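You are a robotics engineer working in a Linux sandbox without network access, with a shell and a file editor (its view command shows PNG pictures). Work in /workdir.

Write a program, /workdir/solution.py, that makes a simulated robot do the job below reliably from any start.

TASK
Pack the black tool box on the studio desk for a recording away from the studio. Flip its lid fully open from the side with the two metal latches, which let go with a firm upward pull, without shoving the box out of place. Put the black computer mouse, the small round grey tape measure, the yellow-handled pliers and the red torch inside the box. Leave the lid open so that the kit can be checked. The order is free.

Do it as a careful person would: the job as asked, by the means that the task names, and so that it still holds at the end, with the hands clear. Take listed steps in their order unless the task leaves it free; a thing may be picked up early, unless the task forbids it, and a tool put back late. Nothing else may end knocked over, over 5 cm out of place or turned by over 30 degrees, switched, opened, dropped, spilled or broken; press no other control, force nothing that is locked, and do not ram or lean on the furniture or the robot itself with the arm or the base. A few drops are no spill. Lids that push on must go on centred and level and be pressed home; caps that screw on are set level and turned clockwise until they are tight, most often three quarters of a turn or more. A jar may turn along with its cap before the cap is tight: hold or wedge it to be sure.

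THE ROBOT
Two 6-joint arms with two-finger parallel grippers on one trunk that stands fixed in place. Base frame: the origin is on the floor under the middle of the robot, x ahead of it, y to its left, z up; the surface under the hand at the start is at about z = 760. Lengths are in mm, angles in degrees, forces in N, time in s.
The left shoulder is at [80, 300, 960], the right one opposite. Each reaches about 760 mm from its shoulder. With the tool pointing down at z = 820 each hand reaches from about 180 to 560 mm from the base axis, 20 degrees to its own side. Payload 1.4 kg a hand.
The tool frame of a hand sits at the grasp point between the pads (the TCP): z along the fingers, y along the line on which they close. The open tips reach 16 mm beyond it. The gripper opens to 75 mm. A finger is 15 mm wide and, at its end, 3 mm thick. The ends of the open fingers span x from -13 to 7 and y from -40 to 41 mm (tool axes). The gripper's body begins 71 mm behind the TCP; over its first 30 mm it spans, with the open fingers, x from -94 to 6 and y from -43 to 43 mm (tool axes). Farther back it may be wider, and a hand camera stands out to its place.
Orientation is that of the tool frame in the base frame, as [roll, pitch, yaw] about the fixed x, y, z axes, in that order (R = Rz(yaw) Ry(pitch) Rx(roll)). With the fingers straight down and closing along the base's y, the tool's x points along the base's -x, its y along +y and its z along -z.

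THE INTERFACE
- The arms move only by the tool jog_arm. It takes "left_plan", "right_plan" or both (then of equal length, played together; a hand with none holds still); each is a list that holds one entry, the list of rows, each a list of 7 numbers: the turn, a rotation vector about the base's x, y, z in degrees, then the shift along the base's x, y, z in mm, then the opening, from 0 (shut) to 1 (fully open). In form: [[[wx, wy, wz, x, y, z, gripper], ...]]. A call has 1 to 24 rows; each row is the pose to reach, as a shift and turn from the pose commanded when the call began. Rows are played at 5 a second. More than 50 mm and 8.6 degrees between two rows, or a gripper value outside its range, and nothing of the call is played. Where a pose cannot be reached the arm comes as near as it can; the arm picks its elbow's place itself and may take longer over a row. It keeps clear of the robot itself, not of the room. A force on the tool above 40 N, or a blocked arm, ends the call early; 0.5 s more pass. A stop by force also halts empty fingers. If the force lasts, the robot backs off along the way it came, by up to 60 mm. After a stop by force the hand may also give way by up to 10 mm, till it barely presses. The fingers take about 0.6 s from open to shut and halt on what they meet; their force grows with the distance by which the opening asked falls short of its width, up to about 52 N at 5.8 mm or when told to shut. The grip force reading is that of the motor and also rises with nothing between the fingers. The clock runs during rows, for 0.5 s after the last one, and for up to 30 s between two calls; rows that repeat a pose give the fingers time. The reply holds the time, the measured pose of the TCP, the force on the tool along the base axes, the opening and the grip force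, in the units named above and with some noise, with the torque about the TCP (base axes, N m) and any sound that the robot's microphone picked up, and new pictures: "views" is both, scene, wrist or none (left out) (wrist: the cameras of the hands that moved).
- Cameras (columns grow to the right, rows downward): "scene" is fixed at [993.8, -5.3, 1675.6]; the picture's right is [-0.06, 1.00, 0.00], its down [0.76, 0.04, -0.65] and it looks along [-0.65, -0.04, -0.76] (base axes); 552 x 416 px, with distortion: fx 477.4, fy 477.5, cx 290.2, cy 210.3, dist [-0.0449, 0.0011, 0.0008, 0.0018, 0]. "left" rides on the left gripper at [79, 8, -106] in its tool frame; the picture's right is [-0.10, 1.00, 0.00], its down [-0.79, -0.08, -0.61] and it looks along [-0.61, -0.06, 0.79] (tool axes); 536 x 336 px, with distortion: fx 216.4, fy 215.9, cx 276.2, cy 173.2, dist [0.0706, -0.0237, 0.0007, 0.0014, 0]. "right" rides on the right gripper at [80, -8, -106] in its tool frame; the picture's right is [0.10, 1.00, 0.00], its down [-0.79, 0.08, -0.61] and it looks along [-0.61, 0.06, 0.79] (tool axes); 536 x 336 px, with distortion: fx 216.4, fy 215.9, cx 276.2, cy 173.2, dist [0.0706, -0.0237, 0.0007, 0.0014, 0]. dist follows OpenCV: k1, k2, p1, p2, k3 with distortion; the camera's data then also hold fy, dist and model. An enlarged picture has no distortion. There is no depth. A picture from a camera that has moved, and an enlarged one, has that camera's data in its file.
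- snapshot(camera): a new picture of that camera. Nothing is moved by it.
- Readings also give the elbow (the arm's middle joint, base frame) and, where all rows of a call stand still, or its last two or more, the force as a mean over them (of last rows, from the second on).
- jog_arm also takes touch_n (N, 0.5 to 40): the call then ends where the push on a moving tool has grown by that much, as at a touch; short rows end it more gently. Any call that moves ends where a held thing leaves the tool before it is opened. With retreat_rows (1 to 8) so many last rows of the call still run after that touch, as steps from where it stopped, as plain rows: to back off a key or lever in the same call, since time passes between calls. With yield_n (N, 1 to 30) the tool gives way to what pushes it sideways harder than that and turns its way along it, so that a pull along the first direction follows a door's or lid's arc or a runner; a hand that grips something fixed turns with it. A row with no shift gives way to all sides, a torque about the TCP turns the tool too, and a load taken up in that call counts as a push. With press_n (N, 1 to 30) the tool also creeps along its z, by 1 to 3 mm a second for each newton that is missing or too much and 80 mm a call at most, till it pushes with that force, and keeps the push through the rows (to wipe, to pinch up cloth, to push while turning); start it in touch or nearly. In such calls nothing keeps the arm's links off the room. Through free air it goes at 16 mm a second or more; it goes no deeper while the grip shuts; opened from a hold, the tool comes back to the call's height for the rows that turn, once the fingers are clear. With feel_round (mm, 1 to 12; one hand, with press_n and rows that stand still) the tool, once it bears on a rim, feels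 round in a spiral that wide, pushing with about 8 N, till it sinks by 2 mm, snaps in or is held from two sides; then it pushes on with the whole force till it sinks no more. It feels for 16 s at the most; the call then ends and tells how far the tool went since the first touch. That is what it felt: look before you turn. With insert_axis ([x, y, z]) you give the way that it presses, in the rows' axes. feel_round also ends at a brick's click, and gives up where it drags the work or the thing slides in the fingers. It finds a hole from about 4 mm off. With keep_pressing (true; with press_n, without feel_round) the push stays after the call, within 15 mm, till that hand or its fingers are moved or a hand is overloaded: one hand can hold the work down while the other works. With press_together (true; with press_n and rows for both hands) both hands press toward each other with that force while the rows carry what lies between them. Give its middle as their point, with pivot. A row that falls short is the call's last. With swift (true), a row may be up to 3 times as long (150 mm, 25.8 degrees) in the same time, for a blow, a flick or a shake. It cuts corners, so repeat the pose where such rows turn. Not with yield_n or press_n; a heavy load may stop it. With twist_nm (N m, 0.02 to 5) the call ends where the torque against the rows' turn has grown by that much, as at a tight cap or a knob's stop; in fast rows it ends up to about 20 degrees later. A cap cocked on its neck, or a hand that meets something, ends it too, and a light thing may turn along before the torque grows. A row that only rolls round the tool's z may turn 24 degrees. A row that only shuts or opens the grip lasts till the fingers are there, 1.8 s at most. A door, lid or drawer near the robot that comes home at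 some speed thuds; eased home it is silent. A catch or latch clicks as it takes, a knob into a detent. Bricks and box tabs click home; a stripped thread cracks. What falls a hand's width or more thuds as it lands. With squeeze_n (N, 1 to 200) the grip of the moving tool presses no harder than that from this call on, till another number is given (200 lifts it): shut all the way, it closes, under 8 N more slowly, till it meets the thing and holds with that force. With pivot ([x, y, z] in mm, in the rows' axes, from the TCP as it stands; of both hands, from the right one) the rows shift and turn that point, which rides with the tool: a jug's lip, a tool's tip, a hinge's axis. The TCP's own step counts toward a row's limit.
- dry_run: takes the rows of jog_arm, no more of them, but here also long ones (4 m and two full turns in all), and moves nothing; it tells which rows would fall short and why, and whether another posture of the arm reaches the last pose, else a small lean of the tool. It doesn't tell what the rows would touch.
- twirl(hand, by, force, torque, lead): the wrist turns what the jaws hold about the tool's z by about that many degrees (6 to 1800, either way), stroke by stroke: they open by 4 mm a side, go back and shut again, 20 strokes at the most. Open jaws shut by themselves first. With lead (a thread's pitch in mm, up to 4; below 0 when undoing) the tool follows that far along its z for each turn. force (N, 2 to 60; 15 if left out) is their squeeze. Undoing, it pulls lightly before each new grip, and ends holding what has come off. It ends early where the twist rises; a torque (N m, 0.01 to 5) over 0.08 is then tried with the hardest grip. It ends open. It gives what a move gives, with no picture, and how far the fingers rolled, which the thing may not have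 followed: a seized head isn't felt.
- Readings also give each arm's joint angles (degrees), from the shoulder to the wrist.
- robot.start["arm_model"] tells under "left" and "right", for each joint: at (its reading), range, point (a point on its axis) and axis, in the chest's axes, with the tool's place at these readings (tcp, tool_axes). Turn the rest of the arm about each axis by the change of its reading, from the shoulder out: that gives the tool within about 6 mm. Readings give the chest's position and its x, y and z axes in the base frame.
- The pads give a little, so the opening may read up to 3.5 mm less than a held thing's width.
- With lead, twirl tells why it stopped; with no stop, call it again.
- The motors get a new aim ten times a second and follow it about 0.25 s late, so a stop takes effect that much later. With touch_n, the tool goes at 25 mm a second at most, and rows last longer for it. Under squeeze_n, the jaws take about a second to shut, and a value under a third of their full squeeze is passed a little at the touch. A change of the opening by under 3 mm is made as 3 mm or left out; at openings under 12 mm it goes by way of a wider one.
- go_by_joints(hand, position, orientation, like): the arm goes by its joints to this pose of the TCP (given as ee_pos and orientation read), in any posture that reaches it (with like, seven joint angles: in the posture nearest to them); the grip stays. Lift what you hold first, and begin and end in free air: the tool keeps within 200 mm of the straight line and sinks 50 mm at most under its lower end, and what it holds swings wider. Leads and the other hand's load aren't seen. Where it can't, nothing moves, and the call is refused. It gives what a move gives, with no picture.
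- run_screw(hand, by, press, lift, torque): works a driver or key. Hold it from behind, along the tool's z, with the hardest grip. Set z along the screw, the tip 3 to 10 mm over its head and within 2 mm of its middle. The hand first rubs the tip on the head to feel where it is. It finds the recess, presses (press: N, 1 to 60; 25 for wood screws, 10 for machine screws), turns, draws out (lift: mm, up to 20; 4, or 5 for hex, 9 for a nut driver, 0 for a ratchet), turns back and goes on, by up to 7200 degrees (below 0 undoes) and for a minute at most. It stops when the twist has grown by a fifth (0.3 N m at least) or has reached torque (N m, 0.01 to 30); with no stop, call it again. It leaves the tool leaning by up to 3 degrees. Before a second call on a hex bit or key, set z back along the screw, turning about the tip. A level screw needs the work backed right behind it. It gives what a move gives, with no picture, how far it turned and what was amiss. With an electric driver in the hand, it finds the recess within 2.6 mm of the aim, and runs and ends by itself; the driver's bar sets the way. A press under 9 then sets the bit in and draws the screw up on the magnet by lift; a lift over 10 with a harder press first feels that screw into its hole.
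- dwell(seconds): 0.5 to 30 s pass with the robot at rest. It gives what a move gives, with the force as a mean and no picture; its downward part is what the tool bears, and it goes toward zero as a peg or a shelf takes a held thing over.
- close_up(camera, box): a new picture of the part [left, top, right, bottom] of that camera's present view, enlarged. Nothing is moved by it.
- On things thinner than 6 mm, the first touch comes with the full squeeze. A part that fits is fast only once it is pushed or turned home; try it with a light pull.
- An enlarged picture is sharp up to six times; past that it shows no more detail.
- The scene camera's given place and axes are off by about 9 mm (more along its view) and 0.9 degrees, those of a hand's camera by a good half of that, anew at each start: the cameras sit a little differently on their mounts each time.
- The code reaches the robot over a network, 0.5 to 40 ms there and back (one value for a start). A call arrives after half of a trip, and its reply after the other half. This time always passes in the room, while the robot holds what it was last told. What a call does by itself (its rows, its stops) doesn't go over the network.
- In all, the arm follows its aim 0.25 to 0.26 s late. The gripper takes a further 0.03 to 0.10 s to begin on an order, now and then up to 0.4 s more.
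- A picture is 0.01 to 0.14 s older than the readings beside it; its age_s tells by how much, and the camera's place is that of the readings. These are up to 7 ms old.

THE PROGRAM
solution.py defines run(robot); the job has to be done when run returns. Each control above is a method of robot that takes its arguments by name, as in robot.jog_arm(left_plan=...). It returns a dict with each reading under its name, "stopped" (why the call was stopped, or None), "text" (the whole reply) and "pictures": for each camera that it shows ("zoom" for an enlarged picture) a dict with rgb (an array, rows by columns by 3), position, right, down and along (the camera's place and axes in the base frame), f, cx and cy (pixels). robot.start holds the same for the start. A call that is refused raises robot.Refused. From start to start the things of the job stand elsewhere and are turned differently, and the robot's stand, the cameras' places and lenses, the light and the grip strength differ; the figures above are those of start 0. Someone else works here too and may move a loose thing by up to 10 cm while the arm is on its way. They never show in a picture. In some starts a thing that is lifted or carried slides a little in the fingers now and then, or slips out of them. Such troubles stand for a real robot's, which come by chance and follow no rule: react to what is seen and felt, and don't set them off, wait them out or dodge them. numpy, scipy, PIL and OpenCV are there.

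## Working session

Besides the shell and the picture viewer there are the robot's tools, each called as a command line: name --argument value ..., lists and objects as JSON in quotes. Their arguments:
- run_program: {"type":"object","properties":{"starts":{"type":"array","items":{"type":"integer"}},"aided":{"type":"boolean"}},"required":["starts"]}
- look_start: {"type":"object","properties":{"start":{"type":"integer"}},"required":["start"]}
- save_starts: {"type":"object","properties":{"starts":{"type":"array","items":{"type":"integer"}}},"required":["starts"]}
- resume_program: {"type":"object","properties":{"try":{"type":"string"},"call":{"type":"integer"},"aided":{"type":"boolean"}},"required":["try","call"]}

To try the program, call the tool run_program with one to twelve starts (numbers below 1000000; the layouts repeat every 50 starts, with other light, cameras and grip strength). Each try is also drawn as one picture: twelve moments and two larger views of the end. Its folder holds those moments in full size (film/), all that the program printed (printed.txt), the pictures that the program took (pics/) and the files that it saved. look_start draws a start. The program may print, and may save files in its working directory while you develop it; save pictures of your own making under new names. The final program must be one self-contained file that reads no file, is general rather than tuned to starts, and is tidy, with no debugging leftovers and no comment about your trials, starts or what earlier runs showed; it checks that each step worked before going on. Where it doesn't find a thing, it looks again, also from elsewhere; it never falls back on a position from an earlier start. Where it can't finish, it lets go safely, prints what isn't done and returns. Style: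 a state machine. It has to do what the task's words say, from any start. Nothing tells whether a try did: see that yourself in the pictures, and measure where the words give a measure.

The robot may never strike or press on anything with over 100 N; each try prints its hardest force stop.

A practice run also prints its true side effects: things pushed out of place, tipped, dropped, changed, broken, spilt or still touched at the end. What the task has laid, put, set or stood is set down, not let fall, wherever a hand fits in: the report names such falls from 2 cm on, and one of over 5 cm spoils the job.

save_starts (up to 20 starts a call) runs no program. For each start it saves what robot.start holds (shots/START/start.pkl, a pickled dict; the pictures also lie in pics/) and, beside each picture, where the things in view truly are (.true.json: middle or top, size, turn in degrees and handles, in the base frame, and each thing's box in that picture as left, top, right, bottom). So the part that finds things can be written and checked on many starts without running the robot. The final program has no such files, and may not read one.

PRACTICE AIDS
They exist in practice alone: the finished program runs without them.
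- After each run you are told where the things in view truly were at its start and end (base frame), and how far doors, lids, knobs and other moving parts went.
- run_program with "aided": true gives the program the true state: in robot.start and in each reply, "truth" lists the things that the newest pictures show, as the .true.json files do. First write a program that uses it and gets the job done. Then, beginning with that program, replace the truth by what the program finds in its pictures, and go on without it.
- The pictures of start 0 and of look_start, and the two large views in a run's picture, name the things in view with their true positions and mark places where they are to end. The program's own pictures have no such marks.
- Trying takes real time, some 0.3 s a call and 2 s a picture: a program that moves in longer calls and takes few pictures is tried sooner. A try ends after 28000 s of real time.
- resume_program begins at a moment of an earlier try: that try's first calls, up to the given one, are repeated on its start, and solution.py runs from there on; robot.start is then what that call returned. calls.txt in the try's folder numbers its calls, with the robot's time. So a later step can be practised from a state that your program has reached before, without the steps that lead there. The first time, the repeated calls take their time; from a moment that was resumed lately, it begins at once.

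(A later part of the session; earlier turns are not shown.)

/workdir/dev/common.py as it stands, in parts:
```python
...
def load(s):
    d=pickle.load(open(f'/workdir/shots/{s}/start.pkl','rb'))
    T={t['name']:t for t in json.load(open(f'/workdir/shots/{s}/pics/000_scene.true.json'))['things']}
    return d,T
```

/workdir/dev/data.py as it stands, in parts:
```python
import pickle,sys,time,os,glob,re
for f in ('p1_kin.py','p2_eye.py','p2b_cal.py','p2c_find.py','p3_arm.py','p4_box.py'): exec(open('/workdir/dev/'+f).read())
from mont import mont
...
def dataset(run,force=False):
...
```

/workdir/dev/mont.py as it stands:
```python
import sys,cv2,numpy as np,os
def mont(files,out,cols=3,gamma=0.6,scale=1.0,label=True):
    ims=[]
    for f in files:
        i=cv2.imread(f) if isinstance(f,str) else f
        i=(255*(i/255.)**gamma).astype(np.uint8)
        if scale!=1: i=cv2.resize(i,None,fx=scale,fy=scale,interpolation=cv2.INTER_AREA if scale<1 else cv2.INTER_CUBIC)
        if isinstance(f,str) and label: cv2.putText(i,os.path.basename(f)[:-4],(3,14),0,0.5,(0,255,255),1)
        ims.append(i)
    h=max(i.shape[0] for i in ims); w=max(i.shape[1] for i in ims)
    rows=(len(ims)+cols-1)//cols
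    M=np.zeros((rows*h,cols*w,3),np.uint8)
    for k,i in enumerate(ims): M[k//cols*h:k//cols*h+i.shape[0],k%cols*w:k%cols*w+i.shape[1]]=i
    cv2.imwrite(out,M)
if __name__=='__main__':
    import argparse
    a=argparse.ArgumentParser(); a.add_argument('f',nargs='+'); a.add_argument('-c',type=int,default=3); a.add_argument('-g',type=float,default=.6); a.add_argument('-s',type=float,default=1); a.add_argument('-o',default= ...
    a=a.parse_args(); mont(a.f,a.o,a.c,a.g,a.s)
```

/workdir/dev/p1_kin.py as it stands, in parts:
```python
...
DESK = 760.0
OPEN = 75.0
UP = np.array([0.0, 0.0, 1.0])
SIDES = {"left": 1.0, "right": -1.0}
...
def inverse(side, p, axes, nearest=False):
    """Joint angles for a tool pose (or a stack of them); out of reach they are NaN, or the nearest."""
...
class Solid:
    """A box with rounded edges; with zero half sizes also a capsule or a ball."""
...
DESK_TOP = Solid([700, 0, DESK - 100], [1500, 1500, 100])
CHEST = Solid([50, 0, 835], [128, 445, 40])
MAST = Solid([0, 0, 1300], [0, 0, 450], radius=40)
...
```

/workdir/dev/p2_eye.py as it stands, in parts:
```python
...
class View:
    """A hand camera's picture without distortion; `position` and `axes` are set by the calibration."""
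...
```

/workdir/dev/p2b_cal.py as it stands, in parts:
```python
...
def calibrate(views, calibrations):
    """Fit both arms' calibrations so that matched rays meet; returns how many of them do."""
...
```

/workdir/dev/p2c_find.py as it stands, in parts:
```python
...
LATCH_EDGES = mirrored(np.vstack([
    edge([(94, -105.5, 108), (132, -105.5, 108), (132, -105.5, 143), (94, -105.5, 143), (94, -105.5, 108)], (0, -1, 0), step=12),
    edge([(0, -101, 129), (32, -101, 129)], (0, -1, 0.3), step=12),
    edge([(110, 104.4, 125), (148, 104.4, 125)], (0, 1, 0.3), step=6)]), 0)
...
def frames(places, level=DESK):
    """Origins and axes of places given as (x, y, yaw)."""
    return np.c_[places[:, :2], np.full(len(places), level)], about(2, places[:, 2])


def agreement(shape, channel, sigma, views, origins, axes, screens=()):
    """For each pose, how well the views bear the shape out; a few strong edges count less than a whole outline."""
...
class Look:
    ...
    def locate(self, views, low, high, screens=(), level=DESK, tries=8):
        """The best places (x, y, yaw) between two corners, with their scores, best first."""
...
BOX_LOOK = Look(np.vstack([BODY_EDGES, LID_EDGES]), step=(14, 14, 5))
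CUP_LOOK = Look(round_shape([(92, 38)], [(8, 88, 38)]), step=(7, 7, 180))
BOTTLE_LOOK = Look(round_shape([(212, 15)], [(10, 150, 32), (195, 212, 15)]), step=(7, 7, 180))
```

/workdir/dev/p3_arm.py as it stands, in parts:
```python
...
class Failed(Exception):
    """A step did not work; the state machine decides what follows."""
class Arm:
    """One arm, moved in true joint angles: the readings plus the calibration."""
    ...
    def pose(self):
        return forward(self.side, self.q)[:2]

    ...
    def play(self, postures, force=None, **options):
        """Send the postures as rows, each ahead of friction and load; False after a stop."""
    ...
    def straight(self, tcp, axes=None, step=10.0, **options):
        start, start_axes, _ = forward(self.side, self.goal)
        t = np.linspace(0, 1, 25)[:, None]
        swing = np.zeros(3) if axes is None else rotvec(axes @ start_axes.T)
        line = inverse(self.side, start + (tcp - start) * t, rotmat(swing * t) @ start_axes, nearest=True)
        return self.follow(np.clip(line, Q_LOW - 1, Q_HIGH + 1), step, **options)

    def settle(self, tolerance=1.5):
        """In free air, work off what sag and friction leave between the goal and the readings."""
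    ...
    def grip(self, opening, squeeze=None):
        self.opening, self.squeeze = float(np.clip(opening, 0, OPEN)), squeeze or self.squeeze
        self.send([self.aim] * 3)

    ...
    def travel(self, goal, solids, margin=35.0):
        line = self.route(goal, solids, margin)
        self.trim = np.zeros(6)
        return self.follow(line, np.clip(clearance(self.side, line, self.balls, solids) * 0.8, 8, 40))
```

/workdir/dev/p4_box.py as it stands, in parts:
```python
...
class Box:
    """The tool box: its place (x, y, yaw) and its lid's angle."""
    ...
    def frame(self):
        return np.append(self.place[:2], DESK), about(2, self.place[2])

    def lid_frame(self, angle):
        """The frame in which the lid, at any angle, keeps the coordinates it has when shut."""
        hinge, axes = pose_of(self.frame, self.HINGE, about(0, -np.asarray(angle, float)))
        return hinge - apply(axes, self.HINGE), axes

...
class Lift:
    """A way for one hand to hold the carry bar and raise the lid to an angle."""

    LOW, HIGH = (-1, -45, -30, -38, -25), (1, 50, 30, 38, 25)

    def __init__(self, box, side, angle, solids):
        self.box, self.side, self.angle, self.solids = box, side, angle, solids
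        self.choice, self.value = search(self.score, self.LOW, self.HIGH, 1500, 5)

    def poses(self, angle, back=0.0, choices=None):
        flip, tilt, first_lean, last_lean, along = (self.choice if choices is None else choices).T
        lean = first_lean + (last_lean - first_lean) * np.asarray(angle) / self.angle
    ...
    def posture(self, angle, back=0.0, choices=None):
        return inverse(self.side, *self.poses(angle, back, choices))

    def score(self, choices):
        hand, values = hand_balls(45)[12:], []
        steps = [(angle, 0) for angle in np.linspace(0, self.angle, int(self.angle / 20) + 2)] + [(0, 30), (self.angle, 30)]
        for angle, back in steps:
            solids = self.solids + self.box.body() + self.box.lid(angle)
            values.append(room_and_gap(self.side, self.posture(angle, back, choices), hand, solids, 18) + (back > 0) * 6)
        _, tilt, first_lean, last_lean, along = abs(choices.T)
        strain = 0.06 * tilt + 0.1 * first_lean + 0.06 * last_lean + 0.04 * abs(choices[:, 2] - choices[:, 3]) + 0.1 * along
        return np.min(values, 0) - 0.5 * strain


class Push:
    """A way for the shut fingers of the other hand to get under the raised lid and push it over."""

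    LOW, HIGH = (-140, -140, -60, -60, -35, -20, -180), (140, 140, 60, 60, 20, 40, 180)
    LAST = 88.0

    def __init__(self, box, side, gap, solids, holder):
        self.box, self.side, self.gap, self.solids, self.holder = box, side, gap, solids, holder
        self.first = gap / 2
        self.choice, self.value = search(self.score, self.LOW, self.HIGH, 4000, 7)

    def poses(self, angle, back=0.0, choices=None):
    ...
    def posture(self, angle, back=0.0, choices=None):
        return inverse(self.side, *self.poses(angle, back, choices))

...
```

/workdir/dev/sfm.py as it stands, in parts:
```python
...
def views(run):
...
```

View /workdir/view/v.png

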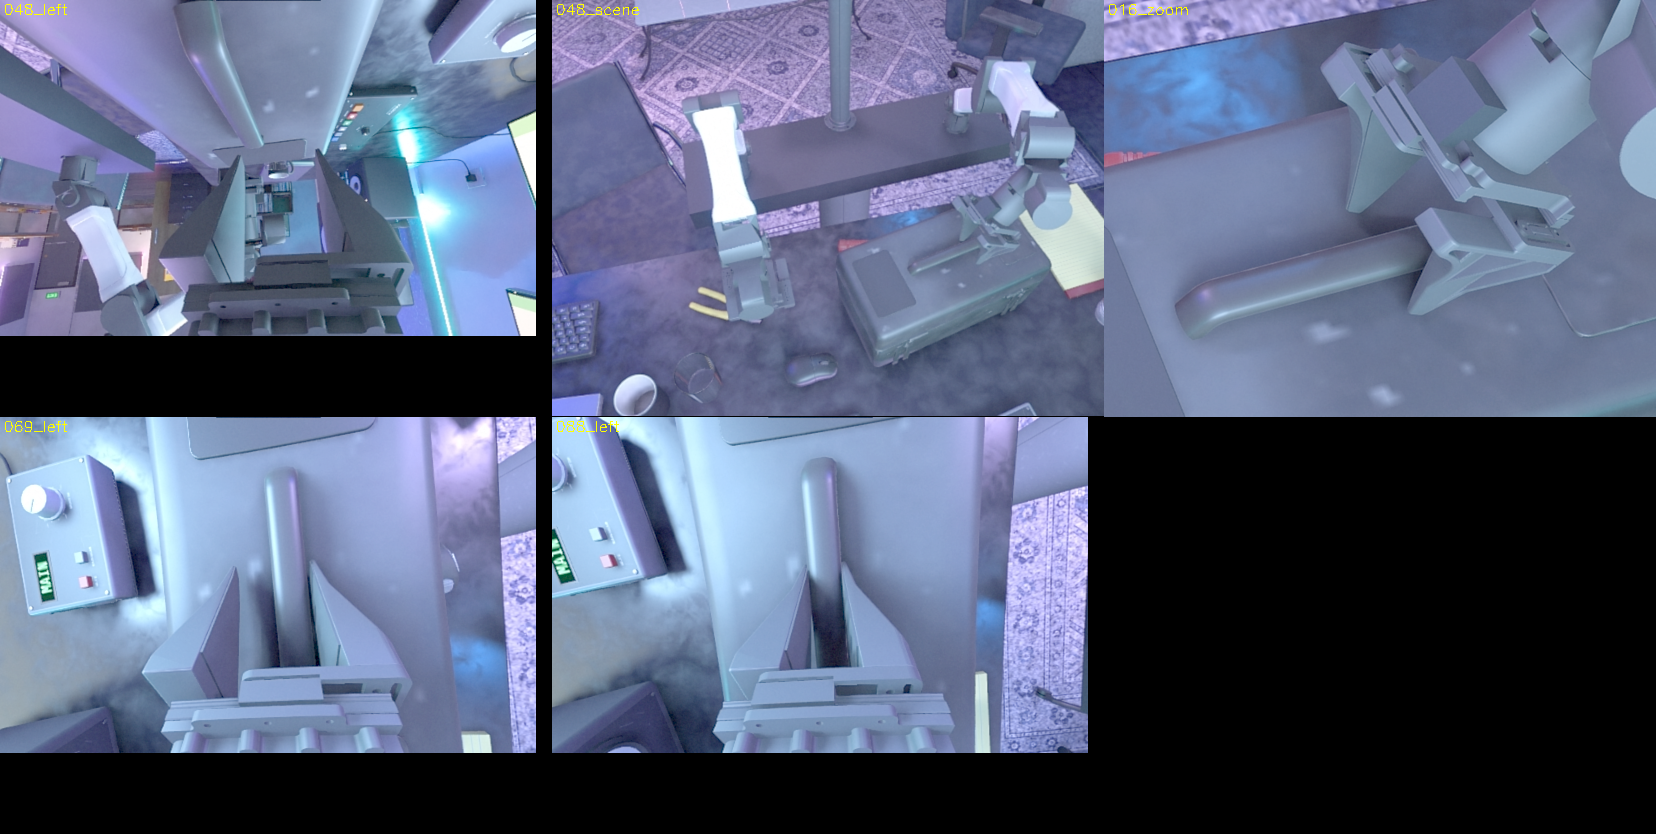

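```bash
cd /workdir/dev; export OMP_NUM_THREADS=1 OPENBLAS_NUM_THREADS=1
python - <<'E'
s=open('p4_box.py').read()
s=s.replace("LOW, HIGH = (-1, -45, -30, -38, -25), (1, 50, 30, 38, 25)","LOW, HIGH = (-1, -45, -45, -48, -25), (1, 50, 45, 48, 25)")
s=s.replace("strain = 0.06 * tilt + 0.1 * first_lean + 0.06 * last_lean + 0.04 * abs(choices[:, 2] - choices[:, 3]) + 0.1 * along\n        return np.min(values, 0) - 0.5 * strain",
"strain = (tilt / 25) ** 2 + (first_lean / 18) ** 2 + (last_lean / 22) ** 2 + (along / 15) ** 2\n        return np.min(values, 0) - strain - ((choices[:, 2] - choices[:, 3]) / 30) ** 2")
s=s.replace("LOW, HIGH = (-140, -140, -60","LOW, HIGH = (-60, -140, -60").replace("(140, 140, 60, 60","(60, 140, 60, 60")
open('p4_box.py','w').write(s)
E
cat > p6_job.py <<'E'


# ----------------------------------------------------------------- the job

SURVEY = np.array([[-25, 30, 70, 75, 40, 75], [-40, 10, 95, 65, 35, 110], [-35, -5, 110, 80, 35, 100],
                   [50, 20, 70, 80, -5, 60], [30, 30, 35, 80, 30, 100], [40, -40, 115, 65, 10, 40],
                   [-20, -40, 95, 75, 20, -75], [45, 5, 105, 45, -35, -95], [55, 10, 95, 60, -40, -110],
                   [30, 30, 65, 75, -30, -65]], float)
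PARK = np.array([-30, -10, 90, 75, 0, 0], float)
FIXED = [DESK_TOP, CHEST, MAST]
UNSEEN = Solid([700, 0, DESK], [520, 900, 215])
LOW_THINGS = Solid([700, 0, DESK], [520, 900, 68])


def own(side, q):
    """A posture of the right arm, mirrored for the left one."""
    return q * np.array([-SIDES[side], 1, 1, 1, -SIDES[side], -SIDES[side]])


class Job:
    def __init__(self, robot):
        self.robot = robot
        self.arms = [Arm(robot, side) for side in SIDES]
        self.views, self.bystanders, self.box = [], [], None

    def other(self, arm):
        return self.arms[arm is self.arms[0]]

    def around(self, arm):
        """Everything that an arm keeps clear of on its way."""
        return FIXED + [LOW_THINGS] + self.bystanders + self.box.solids() + self.other(arm).solids()

    def park(self, arm):
        arm.opening = OPEN
        arm.travel(own(arm.side, PARK), self.around(arm))

    def survey(self):
        high = FIXED + [UNSEEN]
        for arm in self.arms:
            self.views.append(View(arm.side, self.robot.start))
            tcp = arm.pose[0]
            arm.straight(np.append(tcp[:2], max(tcp[2], DESK + 235)), step=30)
            arm.travel(own(arm.side, PARK), high)
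        for arm in self.arms:
            for q in SURVEY:
                arm.travel(own(arm.side, q), high + self.other(arm).solids(), 20)
                self.views.append(arm.look())
            arm.travel(own(arm.side, PARK), high + self.other(arm).solids(), 20)
        calibrate(self.views, {arm.side: arm.calibration for arm in self.arms})
        for arm in self.arms:
            arm.goal = arm.goal + arm.calibration.values[:6]
        place = BOX_LOOK.locate(self.views, (330, -250), (760, 350), tries=3)[0][0]
        both = place + np.array([[0, 0, 0], [0, 0, 180]])
        self.box = Box(both[agreement(LATCH_EDGES, "grey", 0.6, self.views, *frames(both)).argmax()])
        for look, height, radius in ((CUP_LOOK, 95, 45), (BOTTLE_LOOK, 215, 36)):
            for place, score in look.locate(self.views, (200, -700), (800, 700), self.box.solids()):
                if score > 0.38:
                    self.bystanders.append(Solid([*place[:2], DESK], (0, 0, height - 0.6 * radius), radius=radius))
        return "open_lid"

    def plan_lid(self):
        solids = FIXED + [LOW_THINGS] + self.bystanders
        parked = {arm: solids + self.other(arm).solids() for arm in self.arms}
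        plans = [(Lift(self.box, arm.side, 103, parked[arm]), None) for arm in self.arms]
        for gap in (20, 14, 9):
            if max(lift.value for lift, _ in plans) > 10:
                break
            for arm in self.arms:
                lift = Lift(self.box, arm.side, gap, solids)
                if lift.value > -10:
                    holder = arm.solids(lift.posture(0)) + arm.solids(lift.posture(gap))
                    push = Push(self.box, self.other(arm).side, gap, solids, holder)
                    lift.value = min(lift.value, push.value + 6)
                    plans.append((lift, push))
        return max(plans, key=lambda plan: plan[0].value)

    def unlatch(self, arm, lift):
        """Pull straight up, harder and harder, till the bar rises."""
        tcp, axes = arm.pose
        for pull in np.arange(6, 32, 2):
            rise = arm.pose[0][2] - tcp[2]
            if rise > 12:
                return
            held = inverse(arm.side, tcp + rise * UP, axes, nearest=True)
            arm.trim += 0.6 * (held - arm.q)
            arm.play([held] * 2, force=lambda q: pull * UP)
        raise Failed("the latches hold")

    def open_lid(self):
        lift, push = self.plan_lid()
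        print(lift.side, lift.angle, lift.choice, lift.value, push and (push.choice, push.value))
        arm = self.arms[lift.side == "right"]
        helper = self.other(arm)
        if push:
            helper.opening = 0.0
            helper.travel(push.posture(push.first, 70), self.around(helper))
            helper.settle()
        arm.opening = 45.0
        arm.travel(lift.posture(0, 30), self.around(arm))
        arm.settle()
        arm.straight(*lift.poses(0), step=6)
        arm.grip(0, 40)
        across = self.box.frame[1][:, 1]
        self.box.place[:2] += (arm.miss @ across) * across[:2]
        self.unlatch(arm, lift)
        arm.trim, arm.squeeze = np.zeros(6), 14
        angles = np.linspace(min(8, lift.angle), lift.angle, int(lift.angle / 3.5))
        line = lift.posture(angles)

        def carry(q):
            angle = angles[np.linalg.norm(line - q, axis=1).argmin()]
            return LID_WEIGHT * np.cos(np.radians(angle + 16)) * self.box.lid_frame(angle / 2 + 10)[1][:, 2]

        arm.play(line, force=carry)
        if push:
            helper.straight(*push.poses(push.first), step=10)
            helper.play(push.posture(np.linspace(push.first, push.gap, 4)), force=lambda q: LID_WEIGHT / 3 * UP)
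        arm.opening = 45.0
        arm.play([arm.goal] * 2)
        arm.straight(*lift.poses(lift.angle, 30))
        self.box.angle = lift.angle
        self.park(arm)
        if push:
            helper.play(push.posture(np.arange(push.gap, push.LAST, 2.5)), force=lambda q: LID_WEIGHT / 4 * UP)
            helper.straight(*push.poses(push.LAST, 50))
            self.box.angle = Box.WIDE_OPEN
            self.park(helper)
        return "done"


LID_WEIGHT = 6.0


def run(robot):
    job, state = Job(robot), "survey"
    while state != "done":
        state = getattr(job, state)()
E
cat > tail_log.py <<'E'


# ---- dev only
import pickle, time, traceback
np.set_printoptions(precision=1, suppress=True, linewidth=220)
class Logged:
    def __init__(s, r): s.r = r; s.start = r.start; s.Refused = r.Refused; s.log = []; s.T = {t['name']: t for t in r.start.get('truth', [])}; s.n = 0; s.watch = False; s.marks = []
    def __getattr__(s, name):
        def f(**kw):
            if s.watch and name == 'jog_arm': kw = dict(kw, views='scene')
            r = getattr(s.r, name)(**kw); s.n += 1
            s.log.append((name, kw, {k: ({c: p for c, p in v.items() if c != 'scene'} if k == 'pictures' else v) for k, v in dict(r).items()}))
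            s.T.update({t['name']: t for t in r.get('truth', [])})
            if r.get('stopped'): print('  call', s.n, 'STOP', r['stopped'])
            for l in r.get('text', '').split('\n'):
                if 'sound' in l or 'hear' in l: print('  call', s.n, l)
            return r
        return f
    def save(s): pickle.dump((dict(s.start), s.log), open('log.pkl', 'wb'))
_run = run
def run(robot):
    robot = Logged(robot)
    try: _run(robot)
    except Exception: traceback.print_exc()
    finally: robot.save()
E
cat > tail_lid.py <<'E'
_ol = Job.open_lid; _send = Arm.send
def open_lid(self):
    R = self.robot; T0 = dict(R.T['tool box']); B = self.box.frame[1]; print('box', self.box.place, T0['centre'], T0['yaw'], len(self.bystanders))
    def send(a, poses, **o):
        R.watch = a.opening < 50 and len(poses) != 1
        r = _send(a, poses, **o); T = R.T['tool box']
        if R.watch: print(R.n, a.side[0], len(poses), 'tcp', (a.pose[0] - self.box.frame[0]) @ B, 'miss', a.miss @ B, 'Fz', a.reply[a.side + '_force'][2], 'w', a.width, 'lid', R.T['tool box lid']['now'], 'box', (np.array(T['centre']) - T0['centre']) @ B, T['yaw'] - T0['yaw'], T['tilt'])
        R.watch = False
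        return r
    Arm.send = send
    r = _ol(self)
    for a in self.arms:
        a.look()
        for k in (3, 4, 5):
            try: a.travel(own(a.side, SURVEY[k] * [1, .3, 1, 1, 1, 1] - [0, 20, 0, 0, 0, 0]), self.around(a)); a.look()
            except Failed: pass
        self.park(a)
    return r
Job.open_lid = open_lid
E
cat > build.sh <<'E'
#!/bin/sh
# usage: build.sh [dev tails...]
cd /workdir/dev; cat p1_kin.py p2_eye.py p2b_cal.py p2c_find.py p3_arm.py p4_box.py $(ls p5_*.py 2>/dev/null) p6_job.py "$@" > ../solution.py
E
chmod +x build.sh; ./build.sh tail_log.py tail_lid.py; python -c "import runpy; runpy.run_path('/workdir/solution.py')"
```

```text
(no output)
```

run_program --starts '[16,15]' --aided true

```text
start 16: the program ran to its end; ended at 189 s after 95 calls; force stops 0; side effects: tool box was pushed out of place; picture: runs/018_start16/film.png
truly, at the start (base frame, mm): tool box lid middle [521.0, 53.0, 927.0], turned to -0.0 degrees (shut 0.0, open 105.0); computer mouse middle [575.0, -288.0, 779.0], turned -112.0 degrees; tool box middle [522.0, 53.0, 821.0], turned -93.0 degrees; tape measure middle [283.0, 50.0, 793.0], turned 47.0 degrees; pliers middle [321.0, -333.0, 768.0], turned 122.0 degrees; torch middle [298.0, -154.0, 782.0], turned -164.0 degrees; tumbler middle [540.0, -460.0, 806.0], turned -90.0 degrees; notepad middle [430.0, 480.0, 764.0], turned -90.0 degrees; mug middle [570.0, -580.0, 807.0], turned -30.0 degrees; controller stop key middle [720.0, -302.0, 794.0], slid to -0.0 (shut 0.0, open 3.0); controller undo key middle [720.0, -336.0, 794.0], slid to -0.0 (shut 0.0, open 3.0); controller play key middle [720.0, -268.0, 794.0], slid to -0.0 (shut 0.0, open 3.0); controller bounce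 key middle [720.0, -370.0, 794.0], slid to -0.0 (shut 0.0, open 3.0); controller record key middle [720.0, -234.0, 794.0], slid to -0.0 (shut 0.0, open 3.0); controller arm key middle [720.0, -200.0, 794.0], slid to -0.0 (shut 0.0, open 3.0); water bottle middle [640.0, 440.0, 866.0], turned -90.0 degrees
truly, at the end (base frame, mm): tool box lid middle [576.0, 50.0, 927.0], turned to -0.0 degrees (shut 0.0, open 105.0); computer mouse middle [575.0, -288.0, 779.0], turned -112.0 degrees; tool box middle [577.0, 50.0, 822.0], turned -98.0 degrees; tape measure middle [283.0, 50.0, 793.0], turned 47.0 degrees; pliers middle [321.0, -333.0, 768.0], turned 122.0 degrees; torch middle [298.0, -154.0, 782.0], turned -164.0 degrees; notepad middle [430.0, 480.0, 764.0], turned -90.0 degrees; lid middle [640.0, 440.0, 970.0], turned -90.0 degrees; tumbler middle [540.0, -460.0, 806.0], turned -90.0 degrees; water bottle middle [640.0, 440.0, 866.0], turned -90.0 degrees; mug middle [570.0, -580.0, 807.0], turned -30.0 degrees
truly, parts that move: tool box lid turns from 0 (shut) to 105 (open) degrees: -0 at the start, -0 to 0.1 on the way, -0 at the end; controller stop key slides from 0 (shut) to 3 (open) mm: -0 at the start, -0 to -0 on the way, -0 at the end; controller undo key slides from 0 (shut) to 3 (open) mm: -0 at the start, -0 to -0 on the way, -0 at the end; controller play key slides from 0 (shut) to 3 (open) mm: -0 at the start, -0 to -0 on the way, -0 at the end; controller bounce key slides from 0 (shut) to 3 (open) mm: -0 at the start, -0 to -0 on the way, -0 at the end; controller record key slides from 0 (shut) to 3 (open) mm: -0 at the start, -0 to -0 on the way, -0 at the end; controller arm key slides from 0 (shut) to 3 (open) mm: -0 at the start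, -0 to -0 on the way, -0 at the end; interface mute key slides from 0 (shut) to 3 (open) mm: -0 at the start, -0 to -0 on the way, -0 at the end
  67.2 268.3] [522.0, 53.0, 821.0] -93.0 7
left 20 [-0.3 20.1 10.9 39.   0.5] 12.959048168516375 (array([ 33. ,  19. ,   0.7,   2.7,  -8.2,  23.6, -90.9]), np.float64(21.4553425326448))
50 r 29 tcp [  32.3 -150.1  167.4] miss [-1.8  0.4  1. ] Fz 1.8 w 0.0 lid -0.0 box [0. 0. 0.] 0.0 0
52 l 16 tcp [-12.8  -3.8 226.7] miss [-0.9  2.6  2.7] Fz -5.1 w 45.1 lid -0.0 box [0. 0. 0.] 0.0 0
56 l 8 tcp [ -2.2  -2.1 200.1] miss [-0.7 -1.1  3.7] Fz 2.9 w 45.1 lid -0.0 box [0. 0. 1.] 0.0 0
57 l 3 tcp [ -2.2  -2.9 197.9] miss [-0.7 -1.9  1.5] Fz 0.3 w 22.2 lid -0.0 box [0. 0. 1.] 0.0 0
58 l 2 tcp [ -2.6  -1.  199.5] miss [-0.4 -0.   1.6] Fz -8.1 w 22.2 lid -0.0 box [0. 0. 1.] 0.0 0
59 l 2 tcp [ -2.5  -1.2 200.3] miss [-0.3 -0.1  0.7] Fz -11.1 w 22.2 lid 0.0 box [0. 0. 1.] 0.0 0
60 l 2 tcp [ -2.4  -0.8 200.9] miss [-0.2  0.3  0.7] Fz -10.4 w 22.2 lid 0.0 box [0. 0. 1.] 0.0 0
61 l 2 tcp [ -2.3  -0.9 201.3] miss [-0.1  0.2  0.4] Fz -12.8 w 22.2 lid 0.0 box [0. 0. 1.] 0.0 0
62 l 2 tcp [ -2.   -0.6 202.4] miss [0.2 0.4 1.1] Fz -4.7 w 22.2 lid 0.0 box [0. 0. 1.] 0.0 0
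63 l 2 tcp [ -2.2  -0.7 202.4] miss [-0.   0.3 -0. ] Fz -13.1 w 22.2 lid 0.0 box [0. 0. 1.] 0.0 0
64 l 2 tcp [ -2.1  -0.7 203.6] miss [0.1 0.3 1.2] Fz -4.5 w 22.2 lid 0.0 box [0. 0. 1.] 0.0 0
65 l 2 tcp [ -3.   -1.7 203.9] miss [-0.8 -0.6  0.2] Fz -18.6 w 22.2 lid 0.1 box [ 0. -1.  1.] 0.0 0
66 l 2 tcp [ -1.4  -1.  204.9] miss [0.8 0.1 1. ] Fz -17.1 w 22.2 lid 0.1 box [2.  0.1 1. ] 0.0 0
67 l 2 tcp [ -0.9   0.2 207. ] miss [1.4 1.2 2.1] Fz -19.1 w 22.2 lid 0.1 box [1.9 2.1 3. ] 0.0 1
  call 68 STOP stopped in row 2 (left hand): the held thing left the tool; the commanded pose is now the measured one
68 l 2 tcp [  9.7  25.7 320.4] miss [0. 0. 0.] Fz -2.6 w 0.0 lid -0.0 box [ 7.6 12.2  1. ] -1.0 0
69 l 5 tcp [ -1.7  39.6 260.9] miss [ 2.1 14.2 26.6] Fz -4.6 w 0.0 lid -0.0 box [ 7.6 12.2  1. ] -1.0 0
70 r 10 tcp [ 29.8 -90.9 161. ] miss [-3.4 -9.7  4.5] Fz 2.7 w 0.0 lid -0.0 box [ 7.3 23.2  1. ] -1.0 0
71 r 4 tcp [ 30.3 -74.4 186.9] miss [-1.2 -0.9  2.2] Fz -2.5 w 0.0 lid -0.0 box [ 7.1 31.2  1. ] 0.0 0
72 l 2 tcp [ -4.8  28.1 239.2] miss [-1.   2.6  4.9] Fz 2.8 w 44.7 lid -0.0 box [ 7.1 31.2  1. ] 0.0 0
73 l 4 tcp [-12.5  15.9 259.7] miss [ 1.7 -0.4 -1.2] Fz -1.6 w 44.7 lid -0.0 box [ 7.1 31.2  1. ] 0.0 0
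76 r 28 tcp [  9.3 118.2 317.3] miss [-10.5 -11.9  33. ] Fz 3.9 w 0.0 lid -0.0 box [ 1.4 54.1  1. ] -5.0 0
77 r 14 tcp [ 21.   87.  268.4] miss [-0.8  1.2  4.4] Fz -0.8 w 0.0 lid -0.0 box [ 1.4 54.1  1. ] -5.0 0

start 15: the program ran to its end; ended at 176 s after 88 calls; force stops 0; side effects: none; picture: runs/018_start15/film.png
truly, at the start (base frame, mm): tool box lid middle [551.0, 112.0, 927.0], turned to -0.0 degrees (shut 0.0, open 105.0); computer mouse middle [526.0, -243.0, 779.0], turned 44.0 degrees; tool box middle [550.0, 112.0, 821.0], turned 82.0 degrees; tape measure middle [339.0, 140.0, 793.0], turned -33.0 degrees; pliers middle [336.0, -309.0, 768.0], turned 32.0 degrees; torch middle [276.0, -26.0, 782.0], turned 100.0 degrees; tumbler middle [540.0, -410.0, 806.0], turned -90.0 degrees; mug middle [570.0, -530.0, 807.0], turned -30.0 degrees; notepad middle [430.0, 530.0, 764.0], turned -90.0 degrees; controller undo key middle [720.0, -286.0, 794.0], slid to -0.0 (shut 0.0, open 3.0); controller bounce key middle [720.0, -320.0, 794.0], slid to -0.0 (shut 0.0, open 3.0); controller stop key middle [720.0, -252.0, 794.0], slid to -0.0 (shut 0.0, open 3.0); controller play key middle [720.0, -218.0, 794.0], slid to -0.0 (shut 0.0, open 3.0); controller record key middle [720.0, -184.0, 794.0], slid to -0.0 (shut 0.0, open 3.0); controller arm key middle [720.0, -150.0, 794.0], slid to -0.0 (shut 0.0, open 3.0); transport controller middle [760.0, -270.0, 775.0], turned -90.0 degrees
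truly, at the end (base frame, mm): tool box lid middle [539.0, 113.0, 927.0], turned to -0.0 degrees (shut 0.0, open 105.0); computer mouse middle [526.0, -243.0, 779.0], turned 44.0 degrees; tool box middle [538.0, 113.0, 822.0], turned 82.0 degrees; tape measure middle [339.0, 140.0, 793.0], turned -33.0 degrees; pliers middle [336.0, -309.0, 768.0], turned 32.0 degrees; torch middle [276.0, -26.0, 782.0], turned 100.0 degrees; notepad middle [430.0, 530.0, 764.0], turned -90.0 degrees; lid middle [640.0, 490.0, 970.0], turned -90.0 degrees; tumbler middle [540.0, -410.0, 806.0], turned -90.0 degrees; mug middle [570.0, -530.0, 807.0], turned -30.0 degrees; water bottle middle [640.0, 490.0, 866.0], turned -90.0 degrees
truly, parts that move: tool box lid turns from 0 (shut) to 105 (open) degrees: -0 at the start, -0 to 0.1 on the way, -0 at the end; controller undo key slides from 0 (shut) to 3 (open) mm: -0 at the start, -0 to -0 on the way, -0 at the end; controller bounce key slides from 0 (shut) to 3 (open) mm: -0 at the start, -0 to -0 on the way, -0 at the end; controller stop key slides from 0 (shut) to 3 (open) mm: -0 at the start, -0 to -0 on the way, -0 at the end; controller play key slides from 0 (shut) to 3 (open) mm: -0 at the start, -0 to -0 on the way, -0 at the end; controller record key slides from 0 (shut) to 3 (open) mm: -0 at the start, -0 to -0 on the way, -0 at the end; controller arm key slides from 0 (shut) to 3 (open) mm: -0 at the start, -0 to -0 on the way, -0 at the end; interface mute key slides from 0 (shut) to 3 (open) mm: -0 at the start, -0 to -0 on the way, -0 at the end
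box [548.2 108.5  81.4] [550.0, 112.0, 821.0] 82.0 11
left 103 [  0.2  -0.7 -17.6  15.5  -1.1] 15.319295987802214 None
49 l 17 tcp [ -0.3  10.2 227.8] miss [ 1.3 -1.   1.5] Fz -4.5 w 45.0 lid -0.0 box [0. 0. 0.] 0.0 0
54 l 9 tcp [ -1.9   4.9 205.2] miss [-0.7  2.7  7.5] Fz 6.7 w 45.0 lid -0.0 box [0. 0. 1.] 0.0 0
55 l 3 tcp [ -2.7   4.4 201.6] miss [-1.5  2.3  3.8] Fz 0.0 w 22.2 lid -0.0 box [0. 0. 1.] 0.0 0
56 l 2 tcp [ -4.    2.1 203.4] miss [-1.3 -0.1  1.9] Fz -3.9 w 22.2 lid -0.0 box [0. 0. 1.] 0.0 0
57 l 2 tcp [ -4.1   2.2 204.2] miss [-1.4  0.   0.7] Fz -4.0 w 22.2 lid 0.0 box [0. 0. 1.] 0.0 0
58 l 2 tcp [ -2.3   1.7 204.4] miss [ 0.4 -0.4  0.3] Fz -7.2 w 22.2 lid 0.0 box [0. 0. 1.] 0.0 0
59 l 2 tcp [ -2.9   1.7 204.9] miss [-0.2 -0.4  0.5] Fz -5.6 w 22.2 lid 0.0 box [0. 0. 1.] 0.0 0
60 l 2 tcp [ -2.    1.8 205.4] miss [ 0.7 -0.4  0.5] Fz -15.5 w 22.2 lid 0.0 box [0. 0. 1.] 0.0 0
61 l 2 tcp [ -1.9   1.6 205.9] miss [ 0.8 -0.6  0.5] Fz -15.9 w 22.2 lid 0.1 box [0. 0. 1.] 0.0 0
62 l 2 tcp [ -2.3   1.2 206.9] miss [ 0.3 -0.9  1. ] Fz -9.8 w 22.2 lid 0.1 box [0. 0. 1.] 0.0 0
63 l 2 tcp [ -2.2   1.1 207.2] miss [ 0.5 -1.   0.3] Fz -14.7 w 22.2 lid 0.1 box [0. 0. 1.] 0.0 0
64 l 2 tcp [ -2.9   1.9 213.8] miss [-0.2 -0.3  6.6] Fz -11.0 w 22.2 lid 0.1 box [-2.  -0.3  7. ] 0.0 1
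  call 65 STOP stopped in row 7 (left hand): the held thing left the tool; the commanded pose is now the measured one
65 l 29 tcp [  0.1  36.2 248.1] miss [0. 0. 0.] Fz -1.1 w 9.3 lid -0.0 box [-0.8 12.   1. ] 0.0 0
66 l 2 tcp [  0.6  36.1 248.3] miss [ 0.4 -0.2  0.2] Fz 1.2 w 44.9 lid -0.0 box [-0.8 12.   1. ] 0.0 0
70 l 89 tcp [ -0.8 230.8 212.5] miss [ 0.8 -1.  -1.3] Fz -1.6 w 44.9 lid -0.0 box [-0.8 12.   1. ] 0.0 0
```

```bash
cd /workdir/dev; export OMP_NUM_THREADS=1 OPENBLAS_NUM_THREADS=1
sed -n '44,58p' ../runs/018_start15/calls.txt | tr '\n' ';'; echo; sed -n '44,58p' ../runs/018_start16/calls.txt | tr '\n' ';'
python - <<'E'
from data import *
for r in('018_start15','018_start16'):
    st,log=pickle.load(open('../runs/'+r+'/log.pkl','rb'))
    print([(i+1,[k for k in kw if 'plan' in k],len(list(kw.values())[0][0])) for i,(n,kw,_) in enumerate(log) if 44<=i<51])
    V,X,T,c=dataset(r); print(c)
print(log[66][2]['text'])
E
python mont.py ../runs/008_start40/pics/*zoom*.png -c 4 -g .5 -s .7
```

```text
44 75.3 s snapshot;45 78.2 s jog_arm;46 78.2 s snapshot;47 83.6 s jog_arm;48 84.3 s jog_arm;49 102.0 s jog_arm;50 102.7 s jog_arm;51 103.5 s jog_arm;52 104.2 s jog_arm;53 104.9 s jog_arm;54 107.2 s jog_arm;55 109.1 s jog_arm;56 110.0 s jog_arm;57 111.0 s jog_arm;58 111.9 s jog_arm;
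44 75.8 s snapshot;45 78.7 s jog_arm;46 78.8 s snapshot;47 84.1 s jog_arm;48 84.8 s jog_arm;49 106.9 s jog_arm;50 108.4 s jog_arm;51 109.2 s jog_arm;52 113.1 s jog_arm;53 113.8 s jog_arm;54 114.6 s jog_arm;55 115.3 s jog_arm;56 117.4 s jog_arm;57 119.3 s jog_arm;58 120.3 s jog_arm;[(45, ['right_plan'], 12), (46, [], 1), (47, ['right_plan'], 24), (48, ['right_plan'], 1), (49, ['left_plan'], 18), (50, ['left_plan'], 1), (51, ['left_plan'], 1)]
{'left': (array([-0.5, -0.1, -0.2,  1.2,  0.1,  0.6, -0.3, -0.2,  0.2, -0.5, -0.4, -0.2]), array([-4. ,  2.9,  7.8])), 'right': (array([-0.2,  0.1,  0.1,  2.8, -1.7,  3.1, -0.5, -0.5,  0.2, -0.2,  0.1,  0.7]), array([-2.1,  5. ,  2.2]))}
[(45, ['right_plan'], 12), (46, [], 1), (47, ['right_plan'], 24), (48, ['right_plan'], 1), (49, ['right_plan'], 24), (50, ['right_plan'], 5), (51, ['right_plan'], 1)]
{'left': (array([ 1.5,  0.7, -0.4,  2.5,  0.6,  1.8, -0.6, -0.6, -0.1, -0.1,  0.7, -0.5]), array([ 7.3, -2.3, -5.6])), 'right': (array([ 0.7,  0.4, -0.4, -1.3,  1.6,  1.7,  0.3,  0.7,  0. ,  0.1,  0.3,  0.1]), array([-4.3,  1.3,  6.3]))}
t: 128.7
left_ee_pos: [520.0, 50.2, 973.1]
left_orientation: [165.9, 21.5, 83.2]
left_force: [0.9, 0.2, -19.1]
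left_torque: [-0.04, -0.11, 0.01]
left_gripper_width: 22.2
left_grasp_force: 35.2
left_joint angles: [28.2, 45.2, 0.0, 44.3, 68.9, 76.0, -63.2]
left_elbow: [243.1, 202.0, 1145.9]
right_ee_pos: [373.2, 26.0, 926.8]
right_orientation: [-98.1, -4.0, -92.9]
right_force: [-0.6, 1.1, 1.6]
right_torque: [-0.05, 0.07, 0.03]
right_gripper_width: 0.0
right_grasp_force: 44.6
right_joint angles: [68.3, 37.0, 0.0, 116.7, -39.4, 160.1, -71.0]
right_elbow: [126.0, -133.9, 1171.1]
left joints allow a turn about the tool's z of: [50.0, -20.0]
chest position: [0.3, -0.1, 960.0]
chest axes: [[1.0, 0.0, -0.0003], [0.0, 1.0, 0.0], [0.0003, 0.0, 1.0]]
```

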